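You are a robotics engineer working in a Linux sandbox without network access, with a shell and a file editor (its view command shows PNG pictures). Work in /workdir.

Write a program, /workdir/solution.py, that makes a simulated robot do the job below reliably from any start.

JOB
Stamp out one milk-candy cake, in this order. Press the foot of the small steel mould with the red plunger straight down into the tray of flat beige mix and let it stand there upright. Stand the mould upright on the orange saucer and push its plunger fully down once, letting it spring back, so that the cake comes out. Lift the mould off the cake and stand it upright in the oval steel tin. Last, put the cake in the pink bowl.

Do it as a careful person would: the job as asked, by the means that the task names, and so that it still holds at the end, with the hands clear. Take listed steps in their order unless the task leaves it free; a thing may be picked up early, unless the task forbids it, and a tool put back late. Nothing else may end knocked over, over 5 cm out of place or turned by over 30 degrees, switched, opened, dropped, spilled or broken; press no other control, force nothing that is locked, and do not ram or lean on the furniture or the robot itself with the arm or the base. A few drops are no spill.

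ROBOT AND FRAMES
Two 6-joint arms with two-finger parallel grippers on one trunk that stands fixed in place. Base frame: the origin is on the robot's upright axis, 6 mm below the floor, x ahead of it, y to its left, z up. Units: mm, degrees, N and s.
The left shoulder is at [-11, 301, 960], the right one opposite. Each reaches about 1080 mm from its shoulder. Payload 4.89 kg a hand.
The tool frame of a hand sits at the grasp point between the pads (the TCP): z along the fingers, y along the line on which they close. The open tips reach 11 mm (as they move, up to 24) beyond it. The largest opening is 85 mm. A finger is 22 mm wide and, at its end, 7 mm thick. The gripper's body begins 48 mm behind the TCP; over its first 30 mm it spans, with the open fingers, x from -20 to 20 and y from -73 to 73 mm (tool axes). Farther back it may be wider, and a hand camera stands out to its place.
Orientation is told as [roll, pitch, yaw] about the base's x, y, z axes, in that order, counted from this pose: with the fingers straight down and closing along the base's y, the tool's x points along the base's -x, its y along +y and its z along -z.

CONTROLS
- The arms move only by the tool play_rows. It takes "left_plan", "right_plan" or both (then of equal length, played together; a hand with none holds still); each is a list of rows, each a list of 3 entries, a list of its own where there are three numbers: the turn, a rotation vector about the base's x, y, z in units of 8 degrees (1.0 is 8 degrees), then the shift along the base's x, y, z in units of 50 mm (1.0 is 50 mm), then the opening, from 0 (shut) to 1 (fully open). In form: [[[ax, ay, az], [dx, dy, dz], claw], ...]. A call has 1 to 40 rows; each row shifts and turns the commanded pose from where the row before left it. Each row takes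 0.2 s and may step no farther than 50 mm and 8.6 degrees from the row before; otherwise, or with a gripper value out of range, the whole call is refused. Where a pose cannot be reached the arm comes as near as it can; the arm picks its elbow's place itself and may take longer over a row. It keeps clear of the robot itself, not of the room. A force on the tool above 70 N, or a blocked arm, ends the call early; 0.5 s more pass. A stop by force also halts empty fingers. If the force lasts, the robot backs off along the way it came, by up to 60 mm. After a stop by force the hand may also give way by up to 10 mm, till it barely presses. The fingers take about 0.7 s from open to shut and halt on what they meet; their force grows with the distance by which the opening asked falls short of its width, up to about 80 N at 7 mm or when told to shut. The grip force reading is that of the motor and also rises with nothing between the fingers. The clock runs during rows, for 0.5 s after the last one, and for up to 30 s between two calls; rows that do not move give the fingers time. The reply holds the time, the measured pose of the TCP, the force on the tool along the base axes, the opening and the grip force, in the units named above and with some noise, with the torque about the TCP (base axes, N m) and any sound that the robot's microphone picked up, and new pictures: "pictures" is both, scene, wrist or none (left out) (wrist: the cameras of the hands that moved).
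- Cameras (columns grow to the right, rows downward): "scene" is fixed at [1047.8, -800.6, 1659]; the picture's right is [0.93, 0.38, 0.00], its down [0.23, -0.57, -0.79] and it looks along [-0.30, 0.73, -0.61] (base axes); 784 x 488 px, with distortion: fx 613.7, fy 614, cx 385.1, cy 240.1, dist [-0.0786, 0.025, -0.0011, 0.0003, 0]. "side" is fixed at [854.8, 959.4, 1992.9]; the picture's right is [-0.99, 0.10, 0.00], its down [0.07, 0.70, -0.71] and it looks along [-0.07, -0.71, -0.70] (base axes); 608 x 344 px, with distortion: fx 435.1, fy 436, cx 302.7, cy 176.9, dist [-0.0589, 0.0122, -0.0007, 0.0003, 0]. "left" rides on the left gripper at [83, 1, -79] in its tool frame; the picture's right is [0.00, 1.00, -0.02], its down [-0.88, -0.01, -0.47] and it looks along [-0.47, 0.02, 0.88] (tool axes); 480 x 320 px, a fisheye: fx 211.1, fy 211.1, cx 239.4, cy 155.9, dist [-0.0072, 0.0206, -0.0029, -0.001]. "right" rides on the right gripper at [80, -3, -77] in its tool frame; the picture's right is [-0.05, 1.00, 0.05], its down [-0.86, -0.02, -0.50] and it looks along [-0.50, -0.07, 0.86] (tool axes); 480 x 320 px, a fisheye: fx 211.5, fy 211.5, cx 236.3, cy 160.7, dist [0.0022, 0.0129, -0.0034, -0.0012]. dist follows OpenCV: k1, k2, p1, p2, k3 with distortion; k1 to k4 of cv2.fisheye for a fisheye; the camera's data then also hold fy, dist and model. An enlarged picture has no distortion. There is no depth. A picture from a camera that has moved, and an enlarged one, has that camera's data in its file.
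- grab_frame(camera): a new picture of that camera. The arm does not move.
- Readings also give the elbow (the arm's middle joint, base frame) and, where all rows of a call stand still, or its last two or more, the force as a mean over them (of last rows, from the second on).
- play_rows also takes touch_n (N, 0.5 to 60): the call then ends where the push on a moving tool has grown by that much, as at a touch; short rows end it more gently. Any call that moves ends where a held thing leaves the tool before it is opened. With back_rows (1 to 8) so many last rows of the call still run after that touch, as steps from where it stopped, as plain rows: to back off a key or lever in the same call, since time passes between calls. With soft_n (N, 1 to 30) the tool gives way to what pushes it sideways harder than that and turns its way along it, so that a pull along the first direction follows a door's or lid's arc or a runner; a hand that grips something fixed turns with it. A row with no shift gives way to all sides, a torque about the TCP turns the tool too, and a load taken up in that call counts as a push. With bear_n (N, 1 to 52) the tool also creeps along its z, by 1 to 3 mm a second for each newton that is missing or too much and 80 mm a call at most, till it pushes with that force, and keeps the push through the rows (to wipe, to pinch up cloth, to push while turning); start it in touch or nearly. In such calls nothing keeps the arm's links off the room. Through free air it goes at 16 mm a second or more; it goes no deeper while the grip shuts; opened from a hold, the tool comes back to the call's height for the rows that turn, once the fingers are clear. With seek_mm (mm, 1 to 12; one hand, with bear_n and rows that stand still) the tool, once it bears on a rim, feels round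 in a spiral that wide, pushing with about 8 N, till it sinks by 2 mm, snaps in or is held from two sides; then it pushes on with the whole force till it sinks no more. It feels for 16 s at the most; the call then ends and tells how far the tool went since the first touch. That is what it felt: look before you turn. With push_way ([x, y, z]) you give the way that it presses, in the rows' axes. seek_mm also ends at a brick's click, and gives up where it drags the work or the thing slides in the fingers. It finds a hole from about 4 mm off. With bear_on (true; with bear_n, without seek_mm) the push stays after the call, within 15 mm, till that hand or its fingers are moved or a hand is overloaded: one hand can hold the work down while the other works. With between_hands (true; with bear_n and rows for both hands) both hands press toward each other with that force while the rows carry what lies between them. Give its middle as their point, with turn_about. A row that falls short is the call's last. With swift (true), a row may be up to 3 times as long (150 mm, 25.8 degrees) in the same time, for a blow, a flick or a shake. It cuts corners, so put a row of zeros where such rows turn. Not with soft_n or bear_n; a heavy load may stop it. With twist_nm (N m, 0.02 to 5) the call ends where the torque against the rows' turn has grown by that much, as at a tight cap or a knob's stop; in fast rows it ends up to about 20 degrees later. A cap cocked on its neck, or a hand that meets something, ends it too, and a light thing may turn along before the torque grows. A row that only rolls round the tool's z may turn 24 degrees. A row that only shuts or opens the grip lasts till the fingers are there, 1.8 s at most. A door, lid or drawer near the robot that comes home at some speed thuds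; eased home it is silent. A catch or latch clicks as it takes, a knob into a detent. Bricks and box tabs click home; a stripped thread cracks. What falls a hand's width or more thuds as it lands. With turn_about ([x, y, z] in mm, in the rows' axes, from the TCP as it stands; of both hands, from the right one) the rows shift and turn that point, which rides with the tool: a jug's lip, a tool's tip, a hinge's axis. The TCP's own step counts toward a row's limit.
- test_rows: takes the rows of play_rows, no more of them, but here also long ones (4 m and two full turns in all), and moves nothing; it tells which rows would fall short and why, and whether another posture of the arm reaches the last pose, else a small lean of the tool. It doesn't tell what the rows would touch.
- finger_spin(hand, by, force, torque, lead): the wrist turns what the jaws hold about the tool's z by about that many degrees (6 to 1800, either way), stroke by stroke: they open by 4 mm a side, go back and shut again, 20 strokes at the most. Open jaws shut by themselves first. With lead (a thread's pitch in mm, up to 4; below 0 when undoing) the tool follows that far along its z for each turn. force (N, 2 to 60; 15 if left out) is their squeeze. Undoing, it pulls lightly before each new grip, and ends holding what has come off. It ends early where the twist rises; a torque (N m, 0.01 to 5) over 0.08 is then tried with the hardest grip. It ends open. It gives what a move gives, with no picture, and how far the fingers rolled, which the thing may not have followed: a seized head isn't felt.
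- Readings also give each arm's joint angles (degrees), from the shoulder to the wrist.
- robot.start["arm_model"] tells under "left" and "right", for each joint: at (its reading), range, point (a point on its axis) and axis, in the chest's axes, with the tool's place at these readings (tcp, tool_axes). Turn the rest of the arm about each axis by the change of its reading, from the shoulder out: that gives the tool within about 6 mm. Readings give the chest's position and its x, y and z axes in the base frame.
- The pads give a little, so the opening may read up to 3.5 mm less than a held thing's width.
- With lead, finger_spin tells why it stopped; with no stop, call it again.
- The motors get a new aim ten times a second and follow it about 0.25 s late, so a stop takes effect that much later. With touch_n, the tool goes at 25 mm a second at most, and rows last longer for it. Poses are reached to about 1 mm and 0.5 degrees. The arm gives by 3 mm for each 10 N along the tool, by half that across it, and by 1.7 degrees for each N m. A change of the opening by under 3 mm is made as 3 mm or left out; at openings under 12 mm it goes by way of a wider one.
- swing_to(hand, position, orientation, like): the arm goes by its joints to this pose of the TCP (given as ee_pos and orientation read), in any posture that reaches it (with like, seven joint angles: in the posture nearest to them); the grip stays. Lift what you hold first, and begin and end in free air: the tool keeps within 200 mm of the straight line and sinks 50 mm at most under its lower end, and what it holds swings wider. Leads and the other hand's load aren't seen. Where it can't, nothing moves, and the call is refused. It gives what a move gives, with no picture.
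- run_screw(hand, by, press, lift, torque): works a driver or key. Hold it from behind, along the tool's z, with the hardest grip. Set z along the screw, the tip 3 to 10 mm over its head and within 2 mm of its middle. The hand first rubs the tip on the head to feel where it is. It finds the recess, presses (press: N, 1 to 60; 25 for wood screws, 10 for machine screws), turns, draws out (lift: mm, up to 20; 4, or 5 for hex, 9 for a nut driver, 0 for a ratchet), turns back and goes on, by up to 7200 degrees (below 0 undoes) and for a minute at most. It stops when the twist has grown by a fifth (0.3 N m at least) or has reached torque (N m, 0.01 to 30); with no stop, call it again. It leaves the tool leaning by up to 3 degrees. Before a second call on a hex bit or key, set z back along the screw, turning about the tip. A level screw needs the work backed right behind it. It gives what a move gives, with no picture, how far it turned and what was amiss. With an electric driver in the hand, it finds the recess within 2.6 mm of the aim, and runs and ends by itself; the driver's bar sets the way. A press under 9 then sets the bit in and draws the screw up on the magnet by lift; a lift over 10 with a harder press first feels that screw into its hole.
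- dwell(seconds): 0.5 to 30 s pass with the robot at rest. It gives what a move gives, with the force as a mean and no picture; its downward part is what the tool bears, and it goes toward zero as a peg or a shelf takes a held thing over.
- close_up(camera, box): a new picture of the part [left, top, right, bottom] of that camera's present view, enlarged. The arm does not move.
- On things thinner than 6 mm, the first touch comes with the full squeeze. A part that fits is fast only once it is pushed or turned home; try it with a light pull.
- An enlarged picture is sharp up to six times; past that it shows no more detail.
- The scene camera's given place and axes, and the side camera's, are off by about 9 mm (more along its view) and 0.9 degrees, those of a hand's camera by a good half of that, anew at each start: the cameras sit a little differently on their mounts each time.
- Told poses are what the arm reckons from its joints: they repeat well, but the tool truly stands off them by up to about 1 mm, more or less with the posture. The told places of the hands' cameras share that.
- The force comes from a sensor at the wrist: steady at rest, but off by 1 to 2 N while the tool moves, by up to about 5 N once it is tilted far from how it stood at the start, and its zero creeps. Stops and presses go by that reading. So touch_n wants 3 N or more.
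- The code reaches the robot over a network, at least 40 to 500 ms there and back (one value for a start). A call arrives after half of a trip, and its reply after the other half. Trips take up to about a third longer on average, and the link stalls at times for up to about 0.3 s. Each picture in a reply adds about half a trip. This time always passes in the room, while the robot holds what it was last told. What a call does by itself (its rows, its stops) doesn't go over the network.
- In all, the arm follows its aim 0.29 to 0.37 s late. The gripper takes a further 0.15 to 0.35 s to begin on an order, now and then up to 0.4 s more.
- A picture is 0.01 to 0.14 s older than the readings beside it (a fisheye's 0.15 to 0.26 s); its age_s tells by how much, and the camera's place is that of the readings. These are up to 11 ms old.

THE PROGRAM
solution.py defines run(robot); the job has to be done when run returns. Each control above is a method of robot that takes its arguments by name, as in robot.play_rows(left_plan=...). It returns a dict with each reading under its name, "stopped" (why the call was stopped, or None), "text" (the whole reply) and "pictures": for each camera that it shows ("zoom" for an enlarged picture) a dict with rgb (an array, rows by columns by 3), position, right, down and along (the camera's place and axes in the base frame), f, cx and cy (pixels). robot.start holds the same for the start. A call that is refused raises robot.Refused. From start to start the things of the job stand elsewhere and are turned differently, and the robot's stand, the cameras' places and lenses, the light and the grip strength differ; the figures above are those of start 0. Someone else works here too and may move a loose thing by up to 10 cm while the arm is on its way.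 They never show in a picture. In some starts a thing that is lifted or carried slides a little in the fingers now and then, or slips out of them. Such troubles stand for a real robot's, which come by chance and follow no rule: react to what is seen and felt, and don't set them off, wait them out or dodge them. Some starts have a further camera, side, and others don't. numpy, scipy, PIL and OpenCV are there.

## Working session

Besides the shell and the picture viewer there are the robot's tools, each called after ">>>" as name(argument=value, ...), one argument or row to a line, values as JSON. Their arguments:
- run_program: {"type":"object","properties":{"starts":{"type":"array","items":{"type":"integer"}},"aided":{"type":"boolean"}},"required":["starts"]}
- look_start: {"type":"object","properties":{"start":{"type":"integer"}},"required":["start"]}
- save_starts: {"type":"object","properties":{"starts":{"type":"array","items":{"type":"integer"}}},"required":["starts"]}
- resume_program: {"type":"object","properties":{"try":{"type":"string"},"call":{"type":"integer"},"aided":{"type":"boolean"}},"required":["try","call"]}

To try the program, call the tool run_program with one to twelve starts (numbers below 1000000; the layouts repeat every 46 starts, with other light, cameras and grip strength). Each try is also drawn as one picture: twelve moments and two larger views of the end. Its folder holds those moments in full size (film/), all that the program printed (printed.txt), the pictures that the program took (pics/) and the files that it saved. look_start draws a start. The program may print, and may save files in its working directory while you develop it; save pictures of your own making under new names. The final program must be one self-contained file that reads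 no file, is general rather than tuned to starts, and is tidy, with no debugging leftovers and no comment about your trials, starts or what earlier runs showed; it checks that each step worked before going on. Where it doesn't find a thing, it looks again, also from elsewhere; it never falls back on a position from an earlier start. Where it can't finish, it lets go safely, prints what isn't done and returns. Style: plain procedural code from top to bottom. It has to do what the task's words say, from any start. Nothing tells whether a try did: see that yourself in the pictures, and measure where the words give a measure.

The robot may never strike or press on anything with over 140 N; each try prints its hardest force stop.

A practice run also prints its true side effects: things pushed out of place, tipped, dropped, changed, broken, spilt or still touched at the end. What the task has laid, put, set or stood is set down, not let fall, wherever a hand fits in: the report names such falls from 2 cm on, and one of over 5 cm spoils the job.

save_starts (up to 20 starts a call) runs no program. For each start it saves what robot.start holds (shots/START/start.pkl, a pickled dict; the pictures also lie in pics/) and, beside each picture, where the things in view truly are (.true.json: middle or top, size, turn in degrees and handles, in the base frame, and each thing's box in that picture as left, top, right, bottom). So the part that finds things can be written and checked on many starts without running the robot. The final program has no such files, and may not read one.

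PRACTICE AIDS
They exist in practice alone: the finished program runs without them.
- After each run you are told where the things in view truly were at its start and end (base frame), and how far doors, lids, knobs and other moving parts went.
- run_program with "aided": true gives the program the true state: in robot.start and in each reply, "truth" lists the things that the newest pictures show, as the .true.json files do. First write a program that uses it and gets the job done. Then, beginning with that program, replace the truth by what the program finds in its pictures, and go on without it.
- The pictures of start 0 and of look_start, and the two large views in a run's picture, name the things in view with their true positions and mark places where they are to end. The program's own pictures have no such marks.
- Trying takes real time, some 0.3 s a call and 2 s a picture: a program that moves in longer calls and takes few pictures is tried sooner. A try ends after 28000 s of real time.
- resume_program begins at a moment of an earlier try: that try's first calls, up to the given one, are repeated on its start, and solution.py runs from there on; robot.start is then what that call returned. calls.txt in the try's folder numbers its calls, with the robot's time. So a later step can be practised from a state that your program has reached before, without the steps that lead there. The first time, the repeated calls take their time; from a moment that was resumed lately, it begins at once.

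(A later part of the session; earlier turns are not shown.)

```bash
cd /workdir && ls -la . src dev && cat src/a_head.py && cat src/b_see.py
```

```text
.:
total 52
drwxr-xr-x  8 agent agent 4096 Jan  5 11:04 .
drwxr-xr-x 22 root  root  4096 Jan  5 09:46 ..
drwxr-xr-x  2 agent agent 4096 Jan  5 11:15 dev
drwxr-xr-x  2 agent agent 4096 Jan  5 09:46 pics
drwxr-xr-x 10 agent agent 4096 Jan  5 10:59 runs
drwxr-xr-x 36 agent agent 4096 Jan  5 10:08 shots
-rw-r--r--  1 agent agent 6025 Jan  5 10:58 solution.py
drwxr-xr-x  2 agent agent 4096 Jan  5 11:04 src
drwxr-xr-x  3 agent agent 4096 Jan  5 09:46 start0
-rw-r--r--  1 agent agent  603 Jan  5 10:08 tab.py
-rw-r--r--  1 agent agent  717 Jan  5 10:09 tab2.py

dev:
total 60
drwxr-xr-x 2 agent agent 4096 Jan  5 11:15 .
drwxr-xr-x 8 agent agent 4096 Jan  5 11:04 ..
-rw-r--r-- 1 agent agent 3423 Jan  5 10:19 base.py
-rw-r--r-- 1 agent agent 2784 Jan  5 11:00 cal1.py
-rw-r--r-- 1 agent agent  663 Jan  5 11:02 data.py
-rw-r--r-- 1 agent agent 1257 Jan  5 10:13 e1.py
-rw-r--r-- 1 agent agent 3424 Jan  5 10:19 e2.py
-rw-r--r-- 1 agent agent 3780 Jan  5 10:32 e3.py
-rw-r--r-- 1 agent agent 1142 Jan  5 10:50 e4.py
-rw-r--r-- 1 agent agent 2602 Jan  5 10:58 e5.py
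-rw-r--r-- 1 agent agent  825 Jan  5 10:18 mont.py
-rw-r--r-- 1 agent agent 1758 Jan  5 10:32 ov.py
-rw-r--r-- 1 agent agent 1523 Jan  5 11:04 t1.py
-rw-r--r-- 1 agent agent 1405 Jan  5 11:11 t2.py
-rw-r--r-- 1 agent agent 1316 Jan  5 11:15 t3.py

src:
total 28
drwxr-xr-x 2 agent agent  4096 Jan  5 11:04 .
drwxr-xr-x 8 agent agent  4096 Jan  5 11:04 ..
-rw-r--r-- 1 agent agent  1522 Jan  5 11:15 a_head.py
-rw-r--r-- 1 agent agent 16224 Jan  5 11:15 b_see.py
"""Stamp out one milk-candy cake with the polvoron mould and put it in the pink bowl.

Units are mm, degrees and N, in the base frame. Sizes of things are nominal and are multiplied by
the scale of the workplace, which is measured on the mould's knob.
"""
from types import SimpleNamespace

import cv2
import numpy as np
from scipy.ndimage import map_coordinates
from scipy.optimize import least_squares
from scipy.spatial.transform import Rotation

HANDS = ('left', 'right')
SIDE = {'left': -1.0, 'right': 1.0}
UP = np.array([0.0, 0.0, 1.0])
FINGERS_DOWN = np.diag([-1.0, 1.0, -1.0])

COUNTER_HEIGHT = 927.0
FOOT_AXES, FOOT_HEIGHT = (28.0, 21.5), 29.5
STEM_WIDTH = 19.0
BAR_AXES, BAR_HEIGHT = (29.5, 5.2), 89.0
KNOB_RADIUS, KNOB_THICKNESS, KNOB_HEIGHT = 12.2, 9.0, 109.5
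PLUNGER_TRAVEL = 12.7
CAKE_AXES, CAKE_HEIGHT = (22.2, 17.1), 13.5
TIN_BOTTOM_AXES = (60.0, 38.0)
# Half axes of the rim, height of the rim, height of the floor, and the sizes the thing comes in.
VESSELS = {
    'bowl': SimpleNamespace(axes=(68.5, 68.5), rim=59.0, floor=6.0, sizes=(0.98, 1.02)),
    'tray': SimpleNamespace(axes=(88.5, 73.0), rim=32.0, floor=19.0, sizes=(1.0,)),
    'saucer': SimpleNamespace(axes=(75.0, 75.0), rim=18.0, floor=5.5, sizes=(0.91, 0.94, 0.97, 1.0, 1.03, 1.06, 1.09)),
    'tin': SimpleNamespace(axes=(71.0, 46.5), rim=38.0, floor=4.0, sizes=(0.98, 1.02)),
}

# What the program knows about the robot and the counter as it goes.
world = SimpleNamespace()


class Stuck(Exception):
    """A step cannot be finished."""


# ---------------------------------------------------------------- pictures

def unit(vector):
    return np.asarray(vector, float) / np.linalg.norm(vector)


def level(heading):
    """The level unit vector with this heading."""
    return np.array([np.cos(np.radians(heading)), np.sin(np.radians(heading)), 0.0])


def wrap(angle, period=360.0):
    return (angle + period / 2) % period - period / 2


def apart(a, b):
    """Distance between two places, seen from above."""
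    return np.hypot(a[..., 0] - b[..., 0], a[..., 1] - b[..., 1])


def in_working_range(places):
    return np.minimum(*(apart(places, world.base[hand]) for hand in HANDS)) < 1150


def above_counter(place, height):
    return np.array([place[0], place[1], world.counter + height])


def project(cam, points):
    """Pixels of points; those that the lens can't see fall far outside the picture."""
    offset = np.asarray(points, float) - cam['position']
    x, y, z = offset @ cam['right'], offset @ cam['down'], offset @ cam['along']
    off_axis = np.hypot(x, y) + 1e-9
    angle = np.arctan2(off_axis, z)
    if cam.get('model') == 'fisheye':
        bent = angle * np.polyval([*cam['dist'][::-1], 1.0], angle ** 2) / off_axis
        u, v, limit = x * bent, y * bent, 1.08
    else:
        u, v, limit = x / np.maximum(z, 1.0), y / np.maximum(z, 1.0), 1.2
        if cam.get('model') == 'radial':
            k1, k2, p1, p2, k3 = cam['dist']
            r2 = u * u + v * v
            gain = 1 + k1 * r2 + k2 * r2 ** 2 + k3 * r2 ** 3
            u, v, limit = (u * gain + 2 * p1 * u * v + p2 * (r2 + 2 * u * u),
                           v * gain + p1 * (r2 + 2 * v * v) + 2 * p2 * u * v, 0.95)
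    pixels = np.stack([cam['cx'] + cam['f'] * u, cam['cy'] + cam.get('fy', cam['f']) * v], -1)
    return np.where((angle < limit)[..., None], pixels, -1e4)


def sample(cam, points):
    """The picture's colours at a grid of points, and which of the points are in view."""
    pixels = project(cam, points).astype(np.float32)
    rows, columns = cam['rgb'].shape[:2]
    seen = (pixels >= 0).all(-1) & (pixels[..., 0] <= columns - 1) & (pixels[..., 1] <= rows - 1)
    image = cv2.remap(cam['rgb'].astype(np.float32), pixels, None, cv2.INTER_LINEAR, borderMode=cv2.BORDER_REPLICATE)
    return image, seen


def top_view(cam, centre, half, pitch):
    """The picture laid out on the level plane through centre: colours, what is in view, and places."""
    steps = np.arange(-int(half / pitch), int(half / pitch) + 1) * pitch
    x, y = np.meshgrid(steps, steps)
    places = centre + np.stack([x, y, 0 * x], -1)
    return (*sample(cam, places), places)


def at_height(cam, point, z):
    """Where the camera's line of sight through point has the height z."""
    line = point - cam['position']
    return cam['position'] + line * (z - cam['position'][2]) / line[2]


def balanced(cam):
    """The picture with its colours divided by that of the tiles, which fill most of any view."""
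    rgb = cam['rgb'].astype(np.float32)
    high, low = rgb.max(2), rgb.min(2)
    pale = (high > 60) & (low > 0.55 * high)
    unclipped = pale & (high < 250)
    if unclipped.sum() < 200:
        return dict(cam, rgb=rgb / 180)
    tint = np.median(rgb[unclipped] / rgb[unclipped].mean(1, keepdims=True), 0)
    return dict(cam, rgb=rgb / (tint * np.median(rgb[pale].mean(1))))


def colour_mask(image, name):
    """Where a balanced picture has the colour of the named thing."""
    hue, saturation, value = cv2.split(cv2.cvtColor(image, cv2.COLOR_RGB2HSV))
    hue = wrap(hue)
    if name == 'knob':
        mask = (hue > -20) & (hue < 12) & (saturation > 0.57) & (value > 0.15)
    elif name == 'reddish':
        mask = (hue > -30) & (hue < 14) & (saturation > 0.36) & (value > 0.15)
    elif name == 'bowl':
        mask = (hue > -40) & (hue < -2) & (saturation > 0.2) & (saturation < 0.56) & (value > 0.25)
    elif name == 'saucer':
        mask = (hue > 16) & (hue < 48) & (saturation > 0.3) & (value > 0.25)
    elif name == 'tray':
        mask = (hue > 24) & (hue < 64) & (saturation > 0.2) & (saturation < 0.68) & (value > 0.35)
    elif name == 'tin':
        mask = (saturation < 0.25) & (value > 0.3)
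    else:
        mask = (saturation > 0.3) & (value > 0.4)
    return mask.astype(np.float32)


def edge_field(image, seen):
    """Edges as vectors of twice the gradient's angle, of length near 1 where the edge is clear."""
    tone = cv2.GaussianBlur(np.log(image + 0.15), (0, 0), 0.8)
    gx, gy = cv2.Sobel(tone, -1, 1, 0, scale=0.125), cv2.Sobel(tone, -1, 0, 1, scale=0.125)
    xx, yy, xy = (cv2.GaussianBlur(product.mean(2), (0, 0), 1.0) for product in (gx * gx, gy * gy, gx * gy))
    weight = cv2.erode(seen.astype(np.float32), np.ones((5, 5))) / (xx + yy + 0.025 ** 2)
    return (xx - yy) * weight, 2 * xy * weight


def outline(axes, yaw, square=False, count=240):
    """Points on an oval or a rectangle about the origin, and the angle of the normal at each."""
    turn = (np.arange(count) + 0.5) * 2 * np.pi / count
    x, y = np.cos(turn), np.sin(turn)
    normal = np.arctan2(y / axes[1], x / axes[0])
    if square:
        normal = np.round(turn / (np.pi / 2)) * np.pi / 2
        x, y = np.array([x, y]) / np.maximum(np.abs(x), np.abs(y))
    points = np.outer(x * axes[0], level(yaw)) + np.outer(y * axes[1], level(yaw + 90))
    return points, normal + np.radians(yaw)


def outline_kernels(points, normal):
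    """Kernels for an outline in pixels: its two edge parts, its inside, and a band around it."""
    half = int(np.abs(points).max() * 1.25) + 2
    cosine, sine, inside, around = np.zeros((4, 2 * half + 1, 2 * half + 1), np.float32)
    corners = [np.round(points[:, :2] * grow + half).astype(np.int32) for grow in (1.0, 0.92, 1.22, 1.08)]
    np.add.at(cosine, (corners[0][:, 1], corners[0][:, 0]), np.cos(2 * normal) / len(normal))
    np.add.at(sine, (corners[0][:, 1], corners[0][:, 0]), np.sin(2 * normal) / len(normal))
    cv2.fillPoly(inside, [corners[1]], 1.0)
    cv2.fillPoly(around, [corners[2]], 1.0)
    cv2.fillPoly(around, [corners[3]], 0.0)
    return cosine, sine, inside / inside.sum(), around / around.sum()


def correlate(image, kernel):
    return cv2.filter2D(image, -1, kernel, borderType=cv2.BORDER_CONSTANT)


def match_vessel(cam, name, near, within, pitch, sizes=None):
    """The best match of a vessel's outline and colour in a balanced picture; its score runs from 0 to 1."""
    vessel = VESSELS[name]
    axes = np.array(vessel.axes) * world.scale
    half = within + 1.4 * axes[0]
    image, seen, places = top_view(cam, above_counter(near, vessel.rim * world.scale), half, pitch)
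    rim_edges = edge_field(image, seen)
    colour = colour_mask(image, name) * seen
    visible = (seen & (image.max(2) > 0.22)).astype(np.float32)
    allowed = (apart(places, near) <= within) & in_working_range(places)
    for other, thing in world.things.items():
        allowed &= (other == name) | (apart(places, thing.place) > 70)
    if name == 'tin':
        bottom_edges = edge_field(*top_view(cam, above_counter(near, 2.0), half, pitch)[:2])
        any_colour = colour_mask(image, 'any')
    best = None
    for size in sizes or vessel.sizes:
        for yaw in range(0, 180, 180 if axes[0] == axes[1] else 6):
            *kernels, inside, around = outline_kernels(*outline(axes * size / pitch, yaw, name == 'tray'))
            score = sum(map(correlate, rim_edges, kernels))
            share = correlate(colour, inside) / np.maximum(correlate(visible, inside), 0.5)
            if name == 'tin':
                kernels = outline_kernels(*outline(np.array(TIN_BOTTOM_AXES) * world.scale * size / pitch, yaw))
                score = 0.6 * score + 0.4 * sum(map(correlate, bottom_edges, kernels))
                score *= np.clip(share / 0.6, 0, 1) * np.clip(1.1 - 2 * correlate(any_colour, inside), 0, 1)
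            else:
                score *= np.clip((share - correlate(colour, around)) / 0.25, 0, 1)
            score *= allowed
            peak = np.unravel_index(score.argmax(), score.shape)
            if best is None or score[peak] > best.score:
                best = SimpleNamespace(score=float(score[peak]), place=places[peak], yaw=yaw, size=size)
    return best


def knob_candidates(cam, near, within, height):
    """Places of the red spots in a balanced picture that are as big as the knob, the most like it first."""
    pitch = 1.5
    image, seen, places = top_view(cam, above_counter(near, height), within, pitch)
    reddish = colour_mask(image, 'reddish') * seen
    radius = KNOB_RADIUS * world.scale / pitch
    spots = []
    for mask in (colour_mask(image, 'knob') * seen, reddish):
        mask = cv2.morphologyEx(mask.astype(np.uint8), cv2.MORPH_CLOSE, np.ones((3, 3)))
        for contour in cv2.findContours(mask, cv2.RETR_EXTERNAL, cv2.CHAIN_APPROX_NONE)[0]:
            narrow, wide = (np.sort(cv2.minAreaRect(contour)[1]) + 1) / (2 * radius)
            column, row = contour[:, 0].mean(0).round().astype(int)
            if narrow < 0.25 or not 0.6 < wide < 2.0 or not in_working_range(places[row, column]):
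                continue
            area = cv2.contourArea(contour) + len(contour) / 2
            red_nearby = reddish[max(0, row - 20):row + 21, max(0, column - 20):column + 21].sum() / area - 1
            fullness = area / (np.pi * narrow * wide * radius ** 2)
            unlike = abs(narrow - 1) + 0.5 * abs(wide - 1.15) + abs(fullness - 1) + min(abs(red_nearby) / 2, 0.8)
            spots.append((unlike, places[row, column]))
    distinct = []
    for unlike, place in sorted(spots, key=lambda spot: spot[0]):
        if unlike < 1.3 and all(apart(place, other) > 20 for other in distinct):
            distinct.append(place)
    return distinct


def edge_along(image, starts, directions, span):
    """How many pixels from each start, along its direction, the colour changes most steeply."""
    steps = np.arange(-span, span + 0.1, 0.25)
    pixels = (starts[:, None] + steps[:, None] * directions[:, None]).astype(np.float32)
    profiles = cv2.remap(cv2.GaussianBlur(image, (0, 0), 1.0), pixels, None, cv2.INTER_CUBIC)
    slope = np.linalg.norm(np.gradient(profiles, axis=1), axis=2)
    weight = np.maximum(slope - 0.7 * slope.max(1, keepdims=True), 1e-9)
    return weight @ steps / weight.sum(1)


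def knob_outline(cam, guess):
    """The knob's middle and outline on the plane through guess that faces the camera, or None."""
    pitch, half = 0.25, 35.0
    sight = unit(guess - cam['position'])
    across = unit(np.cross(cam['down'], sight))
    plane = np.array([across, np.cross(sight, across)])
    steps = np.arange(-half, half, pitch)
    image, seen = sample(cam, guess + np.stack(np.meshgrid(steps, steps), -1) @ plane)
    for colour in ('knob', 'reddish'):
        mask = cv2.morphologyEx((colour_mask(image, colour) * seen).astype(np.uint8), cv2.MORPH_OPEN, np.ones((3, 3)))
        contours = cv2.findContours(mask, cv2.RETR_EXTERNAL, cv2.CHAIN_APPROX_NONE)[0]
        for contour in sorted(contours, key=cv2.contourArea, reverse=True)[:3]:
            hull = cv2.convexHull(contour)
            filled = cv2.fillPoly(np.zeros_like(mask), [hull], 1)
            grown = cv2.dilate(filled, np.ones((9, 9))) > 0
            whole = seen[grown].all() and grown.sum() == grown[1:-1, 1:-1].sum()
            wide = max(cv2.minAreaRect(hull)[1]) * pitch / (2 * KNOB_RADIUS * world.scale)
            if whole and 0.5 < wide < 1.8 and cv2.contourArea(contour) > 0.85 * cv2.contourArea(hull):
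                rim = cv2.findContours(filled, cv2.RETR_EXTERNAL, cv2.CHAIN_APPROX_NONE)[0][0][:, 0].astype(float)
                outward = rim - rim.mean(0)
                outward /= np.linalg.norm(outward, axis=1, keepdims=True)
                rim += outward * edge_along(image, rim, outward, 4)[:, None]
                middle, sides, _ = cv2.fitEllipse(rim.astype(np.float32))
                return guess + (np.array(middle) * pitch - half) @ plane, np.sort(sides) * pitch / 2
    return None


def outline_score(cam, centre, shapes, pitch):
    """How well the picture's edges follow each of the level outlines about centre."""
    half = max(np.abs(points).max() for points, _ in shapes) + 6
    image, seen, _ = top_view(cam, centre, half, pitch)
    edge_cos, edge_sin = edge_field(image, seen)
    scores = []
    for points, normal in shapes:
        pixels = points[:, 1::-1].T / pitch + len(image) // 2
        scores.append(np.mean(map_coordinates(edge_cos, pixels, order=1) * np.cos(2 * normal)
                              + map_coordinates(edge_sin, pixels, order=1) * np.sin(2 * normal)))
    return np.array(scores)


def mould_yaw(cam, foot):
    """The heading of the cross bar of a mould that stands at foot, and how well it matches."""
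    scale = world.scale
    yaws = np.arange(0.0, 180.0)
    along = np.linspace(15, BAR_AXES[0] - 1, 14)
    along, across = (grid.ravel() for grid in np.meshgrid(np.r_[-along, along], np.array([-1, -0.8, 0.8, 1]) * BAR_AXES[1]))
    bars = [((np.outer(along, level(yaw)) + np.outer(across, level(yaw + 90))) * scale, np.radians(yaw + 90)) for yaw in yaws]
    feet = [outline(np.array(FOOT_AXES) * scale, yaw) for yaw in yaws]
    score = (0.6 * outline_score(cam, foot + UP * BAR_HEIGHT * scale, bars, 0.5)
             + 0.4 * outline_score(cam, foot + UP * FOOT_HEIGHT * scale, feet, 0.8))
    return float(yaws[score.argmax()]), float(score.max())


def finger_tip(opening):
    """How far the finger tips reach beyond the TCP at this opening."""
    return np.sqrt(57.5 ** 2 - (opening / 2 - 5.6) ** 2) - 33.0


def pad_outline(opening, side):
    """Points of a pad's outline as the hand's camera sees it, each with its tangent and outward way (tool axes)."""
    tip, face = finger_tip(opening) + PT, side * (opening / 2 + PF)
    edges = [((-11.0, face, z), (0, 0, 1), (0, -side, 0)) for z in np.linspace(tip - 35, tip - 6, 14)]
    edges += [((x, face, tip), (1, 0, 0), (0, -side, 0)) for x in np.linspace(-6, 6, 10)]
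    edges += [((PX, face + side * y, tip - 1.0), (0, 1, 0), (1, 0, 0)) for y in np.linspace(1, 6, 10)]
    edges += [((-11.0, face + side * y, tip - PL), (0, 1, 0), (0, 0, -1)) for y in np.linspace(0.8, 2.5, 5)]
    return np.array(edges, float).transpose(1, 0, 2)


def shifted_camera(cam, axes, error):
    """The camera's data corrected by a shift and a small turn, both given in the tool's axes."""
    turn = Rotation.from_rotvec(axes @ error[3:], degrees=True)
    return dict(cam, position=cam['position'] + axes @ error[:3],
                **{way: turn.apply(cam[way]) for way in ('right', 'down', 'along')})


def camera_error(cam, tcp, axes, opening):
    """The error of a hand camera's told place, from where its picture shows the pads; None if they aren't clear."""
    tone = cv2.GaussianBlur(np.log(cam['rgb'].mean(2) + 0.1), (0, 0), 1.0)
    shifts = np.stack(np.meshgrid(*2 * [np.arange(-80.0, 81.0)]), -1).reshape(-1, 1, 2)
    points, normals, found = [], [], []
    for side in (-1, 1):
        place, tangent, outward = pad_outline(opening, side) @ axes.T
        pixel = project(cam, tcp + place)
        normal = (project(cam, tcp + place + tangent) - pixel) @ [[0, 1], [-1, 0]]
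        normal *= np.sum(normal * (project(cam, tcp + place + outward) - pixel), 1, keepdims=True)
        normal /= np.linalg.norm(normal, axis=1, keepdims=True)
        outer, inner = (cv2.remap(tone, (pixel + shifts + step * normal).astype(np.float32), None, cv2.INTER_LINEAR,
                                  borderMode=cv2.BORDER_REPLICATE) for step in (2.0, -2.0))
        pixel = pixel + shifts[np.minimum(outer - inner, 1.0).sum(1).argmax()]
        points.append(tcp + place)
        normals.append(normal)
        found.append(pixel + normal * edge_along(cam['rgb'], pixel, normal, 5)[:, None])
    points, normals, found = map(np.concatenate, (points, normals, found))

    def misses(error):
        off = np.sum((project(shifted_camera(cam, axes, error), points) - found) * normals, 1)
        return np.r_[off / 0.7, error[:3] / 2.0, error[3:] / 0.2]

    fit = least_squares(misses, np.zeros(6), loss='huber', f_scale=2.0)
    return fit.x if np.mean(np.abs(fit.fun[:-6]) < 2.5) > 0.75 else None
```

```bash
cd /workdir && cat dev/base.py && cat dev/data.py && cat dev/e3.py && cat dev/t1.py
```

```text
import numpy as np, cv2, pickle
from scipy.spatial.transform import Rotation as Rot
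R0 = np.diag([-1.0, 1.0, -1.0])
S = {}
def note(r):
    S['r'] = r
    if 'truth' in r: S['truth'] = r['truth']
    return r
def pose(h):
    r = S['r']
    return np.array(r[h + '_ee_pos'], float), Rot.from_euler('xyz', r[h + '_orientation'], degrees=True).as_matrix() @ R0
def frame(heading, tilt=0.0, flip=False):
    R = Rot.from_euler('yz', [-tilt, heading], degrees=True).as_matrix() @ R0
    return R @ np.diag([-1.0, -1.0, 1.0]) if flip else R
def rows_to(p0, Ra, p1, Rb, claw, step=45.0, turn=8.0):
    rv = Rot.from_matrix(Rb @ Ra.T).as_rotvec(degrees=True)
    d = np.asarray(p1, float) - p0
    n = max(1, int(np.ceil(max(np.linalg.norm(d) / step, np.linalg.norm(rv) / turn))))
    return [[list(rv / n / 8), list(d / n / 50), claw]] * n
def move(robot, h, p, R=None, claw=None, step=45.0, **kw):
    p0, Ra = pose(h)
    if R is None: R = Ra
    if claw is not None: S[h] = claw
    rows = rows_to(p0, Ra, p, R, S.get(h, 1.0), step)
    for i in range(0, len(rows), 40):
        r = note(robot.play_rows(**{h + '_plan': rows[i:i + 40]}, **kw))
        if r['stopped']: break
    show(h, 'move')
    return r
def grip(robot, h, w, n=3):
    S[h] = w / 85.0
    r = note(robot.play_rows(**{h + '_plan': [[[0, 0, 0], [0, 0, 0], S[h]]] * n}))
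    show(h, 'grip %.1f' % w)
    return r
def show(h, tag):
    r = S['r']
    print(tag, 't', r['time'], r[h + '_ee_pos'], r[h + '_orientation'], 'F', r[h + '_force'], 'T', r[h+'_torque'], 'w', r[h + '_gripper_width'], 'gf', r[h + '_gripper_force'], r['stopped'])
def things(t):
    t = t['things'] if isinstance(t, dict) else t
    return {x['name']: x for x in t}
def project(c, P):
    P = np.atleast_2d(P) - c['position']
    x, y, z = P @ c['right'], P @ c['down'], P @ c['along']
    m = c.get('model')
    if m == 'fisheye':
        r = np.hypot(x, y) + 1e-9; th = np.arctan2(r, z); k = c['dist']
        d = th * (1 + k[0] * th**2 + k[1] * th**4 + k[2] * th**6 + k[3] * th**8)
        u, v = d * x / r, d * y / r
    else:
        u, v = x / z, y / z
        if m == 'radial':
            k1, k2, p1, p2, k3 = c['dist']; r2 = u * u + v * v; g = 1 + k1 * r2 + k2 * r2**2 + k3 * r2**3
            u, v = u * g + 2 * p1 * u * v + p2 * (r2 + 2 * u * u), v * g + p1 * (r2 + 2 * v * v) + 2 * p2 * u * v
    return np.stack([c['cx'] + c['f'] * u, c['cy'] + c.get('fy', c['f']) * v], -1)
def zoom(robot, cam, c, P, rad):
    u = project(c, P)[0]; r = rad * c['f'] / np.linalg.norm(np.array(P) - c['position'])
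    H, W = c['rgb'].shape[:2]
    box = [int(max(0, u[0] - r)), int(max(0, u[1] - r)), int(min(W, u[0] + r)), int(min(H, u[1] + r))]
    try:
        z = robot.close_up(camera=cam, box=box)
    except robot.Refused as e:
        print('refused', e); return None
    return z
SIDE = {'right': 1.0, 'left': -1.0}
def ik(h, p, R):
    s = SIDE[h]; B = np.array([60.0, -420.0 * s, 960.0]); z = R[:, 2]
    W = p - 242.0 * z - B
    phi = np.arctan2(W[1], W[0]) - s * np.arcsin(134.0 / np.hypot(W[0], W[1]))
    e = np.array([np.cos(phi), np.sin(phi), 0]); n = np.array([-e[1], e[0], 0])
    a = np.cross(z, n); a /= np.linalg.norm(a)
    V = W - 100 * a
    L = np.hypot(V @ e, V[2])
    q7 = s * np.degrees(np.arctan2(np.cross(-a, R[:, 0]) @ z, -a @ R[:, 0]))
    return np.degrees(phi), L, q7
def radial(h, p):
    return np.degrees(np.arctan2(p[1] + 420 * SIDE[h], p[0] - 60))
import json,glob,pickle,os,numpy as np
KEY={'polvoron mould':'mould','polvoron mix':'tray','saucer':'saucer','oval flan tin':'tin','melamine bowl':'bowl','mould plunger':'knob'}
def named(lst):
    o={}
    for i,t in enumerate(lst):
        if t['name'] in KEY and KEY[t['name']] not in o:
            t=dict(t); t['p']=np.array(t.get('centre',t.get('top'))); o[KEY[t['name']]]=t
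    return o
def start(s): return pickle.load(open(f'/workdir/shots/{s}/start.pkl','rb'))
def truth(s,cam='scene'): return named(json.load(open(f'/workdir/shots/{s}/pics/000_{cam}.true.json'))['things'])
def all_starts(): return sorted(int(x) for x in os.listdir('/workdir/shots'))
def tr(robot, tag):
    r = robot.grab_frame(camera='scene')
    T = things(r['truth'])
    print('  ', tag, [(n, t.get('centre', t.get('top')), t.get('yaw'), t.get('tilt'), t.get('now'), t.get('foot_top_z'), t.get('size')) for n, t in T.items() if 'cake' in n or 'mould' in n])
    return T
def hd_for(h, p, t, rel):
    hd = radial(h, p)
    for i in range(6): hd = ik(h, p, frame(hd, t, True))[0] + rel
    return hd
def run(robot):
    note(robot.start)
    T = things(robot.start['truth'][::-1]); P = robot.start['pictures']; T0 = T
    m = np.array(T['polvoron mould']['centre']); z0 = T['polvoron mould']['foot_top_z'][0]; k = T['polvoron mould']['size'][2] / 90
    h = 'left'; t = 45
    hd = T['polvoron mould']['yaw'] - 90
    R = frame(hd, t, True)
    print(ik(h, m, R))
    move(robot, h, [550, 150, z0 + 300], frame(-100, 0))
    move(robot, 'right', [400, -450, z0 + 350])
    move(robot, h, [550, -50, z0 + 300], frame(hd + 5, 0, True))
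    gz = 29.5 * k + 17
    g = np.array([m[0], m[1], z0 + gz]) - 15 * R[:, 2]
    move(robot, h, g - 90 * R[:, 2], R, claw=0.6)
    move(robot, h, g, R, touch_n=6)
    grip(robot, h, 0)
    zoom(robot, 'scene', P['scene'], m, 80)
    robot.close_up(camera=h, box=[120, 0, 360, 320])
    move(robot, h, g + [0, 0, 90], R)
    note(robot.dwell(seconds=1)); show(h, 'lifted'); tr(robot, 'lifted')
    x = np.array(T['polvoron mix']['top'])
    R = frame(hd_for(h, x, t, 12), t, True)
    g = x + [0, 0, gz] - 15 * R[:, 2]
    move(robot, h, g + [0, 0, 70], R)
    move(robot, h, g + [0, 0, 6], R)
    move(robot, h, g + [0, 0, -12], R, step=2, touch_n=10)
    tr(robot, 'pressed')
    grip(robot, h, 50)
    tr(robot, 'released')
    note(robot.dwell(seconds=2))
    tr(robot, 'stood')
    grip(robot, h, 0)
    move(robot, h, pose(h)[0] + [0, 0, 90], R)
    note(robot.dwell(seconds=1)); show(h, 'lifted'); tr(robot, 'lifted')
    zoom(robot, 'scene', P['scene'], x + [0, 0, 60], 120)
    x = np.array(T['saucer']['centre'])
    R = frame(hd_for(h, x, t, 12), t, True)
    g = x + [0, 0, gz] - 15 * R[:, 2]
    move(robot, h, g + [0, 0, 80], R)
    move(robot, h, g + [0, 0, 10], R)
    move(robot, h, g + [0, 0, -10], R, step=2, touch_n=4)
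    print(S['r']['stopped'])
    grip(robot, h, 50)
    g1 = pose(h)[0]
    T = tr(robot, 'on saucer')
    move(robot, h, g - 90 * R[:, 2], R)
    kn = np.array(T['mould plunger']['handles'][0])
    g = kn - 24 * R[:, 2] + 11 * R[:, 0]
    move(robot, h, pose(h)[0] + [0, 0, 60], R, claw=0)
    move(robot, h, g + [0, 0, 20], R)
    move(robot, h, g + [0, 0, -20], R, step=2, touch_n=8)
    tr(robot, 'pushed')
    zoom(robot, 'scene', P['scene'], x + [0, 0, 50], 100)
    move(robot, h, g + [0, 0, 30], R, step=5)
    tr(robot, 'back')
    zoom(robot, 'scene', P['scene'], x + [0, 0, 50], 100)
    move(robot, h, g1 - 110 * R[:, 2], R, claw=0.6)
    move(robot, h, g1, R, touch_n=6)
    grip(robot, h, 0)
    move(robot, h, g1 + [0, 0, 90], R, step=5)
    note(robot.dwell(seconds=1)); show(h, 'lifted'); tr(robot, 'lifted')
    zoom(robot, 'scene', P['scene'], x + [0, 0, 50], 100)
    c = x
    x = np.array(T0['oval flan tin']['centre']); x[2] = z0
    R = frame(hd_for(h, x, t, 12), t, True)
    g = x + [0, 0, gz] - 15 * R[:, 2]
    move(robot, h, g + [0, 0, 90], R)
    move(robot, h, g + [0, 0, 10], R)
    move(robot, h, g + [0, 0, -10], R, step=2, touch_n=4)
    grip(robot, h, 45)
    move(robot, h, g - 120 * R[:, 2], R)
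    T = tr(robot, 'in tin')
    zoom(robot, 'scene', P['scene'], c, 60); zoom(robot, 'side', P['side'], c, 60)
    R = frame(hd_for(h, c, 30, 12), 30, True)
    move(robot, h, pose(h)[0] + [0, 0, 80])
    move(robot, h, c + [0, 0, 200], R)
    r = move(robot, h, c - 70 * R[:, 2], R, claw=1, pictures='wrist')
    zoom(robot, h, r['pictures'][h], c, 50)
import sys,time; sys.path.insert(0,'/workdir/dev')
from data import *
exec(open('/workdir/src/a_head.py').read()+open('/workdir/src/b_see.py').read())
camn=sys.argv[1]
for s in (map(int,sys.argv[2:]) if sys.argv[2:] else all_starts()):
    t0=time.time()
    d=start(s); T=truth(s); cam=balanced(d['pictures'][camn])
    world.counter=880.; world.scale=880/927
    mid=at_height(cam,cam['position']+cam['along'],880)
    b=match_vessel(cam,'bowl',mid,900,3.0,list(np.arange(0.76,1.3,0.02)))
    drop=cam['position'][2]-b.place[2]; ratio=b.size*world.scale/drop
    world.scale=ratio*cam['position'][2]/(1+ratio*(927+59)); world.counter=927*world.scale
    b.place=at_height(cam,b.place,world.counter+59*world.scale)
    o=f"{s:2d} dz {world.counter-T['mould']['foot_top_z'][0]:4.0f} bowl {b.score:.2f} {apart(b.place,T['bowl']['p']):3.0f}"
    F={}
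    for n,near,w in (('tray',b.place,500),('saucer',b.place,700),('tin',None,700)):
        f=F[n]=match_vessel(cam,n,F['tray'].place if near is None else near,w,3.0)
        c2=dict(cam,rgb=cam['rgb'].copy()); u=project(cam,f.place+outline((110,110),0)[0]).astype(np.int32); cv2.fillPoly(c2['rgb'],[u],(1,1,1))
        g=match_vessel(c2,n,F['tray'].place if near is None else near,w,3.0)
        o+=f" | {n} {f.score:.2f} ({g.score:.2f}) {apart(f.place,T[n]['p']):3.0f}"
    ks=knob_candidates(cam,F['tray'].place,650,109.5*world.scale)
    o+=' | knob '+' '.join(f"{u:.2f}:{apart(p,T['knob']['p']):.0f}" for u,p in ks[:2])
    print(o,f'{time.time()-t0:.0f}s',flush=True)
```

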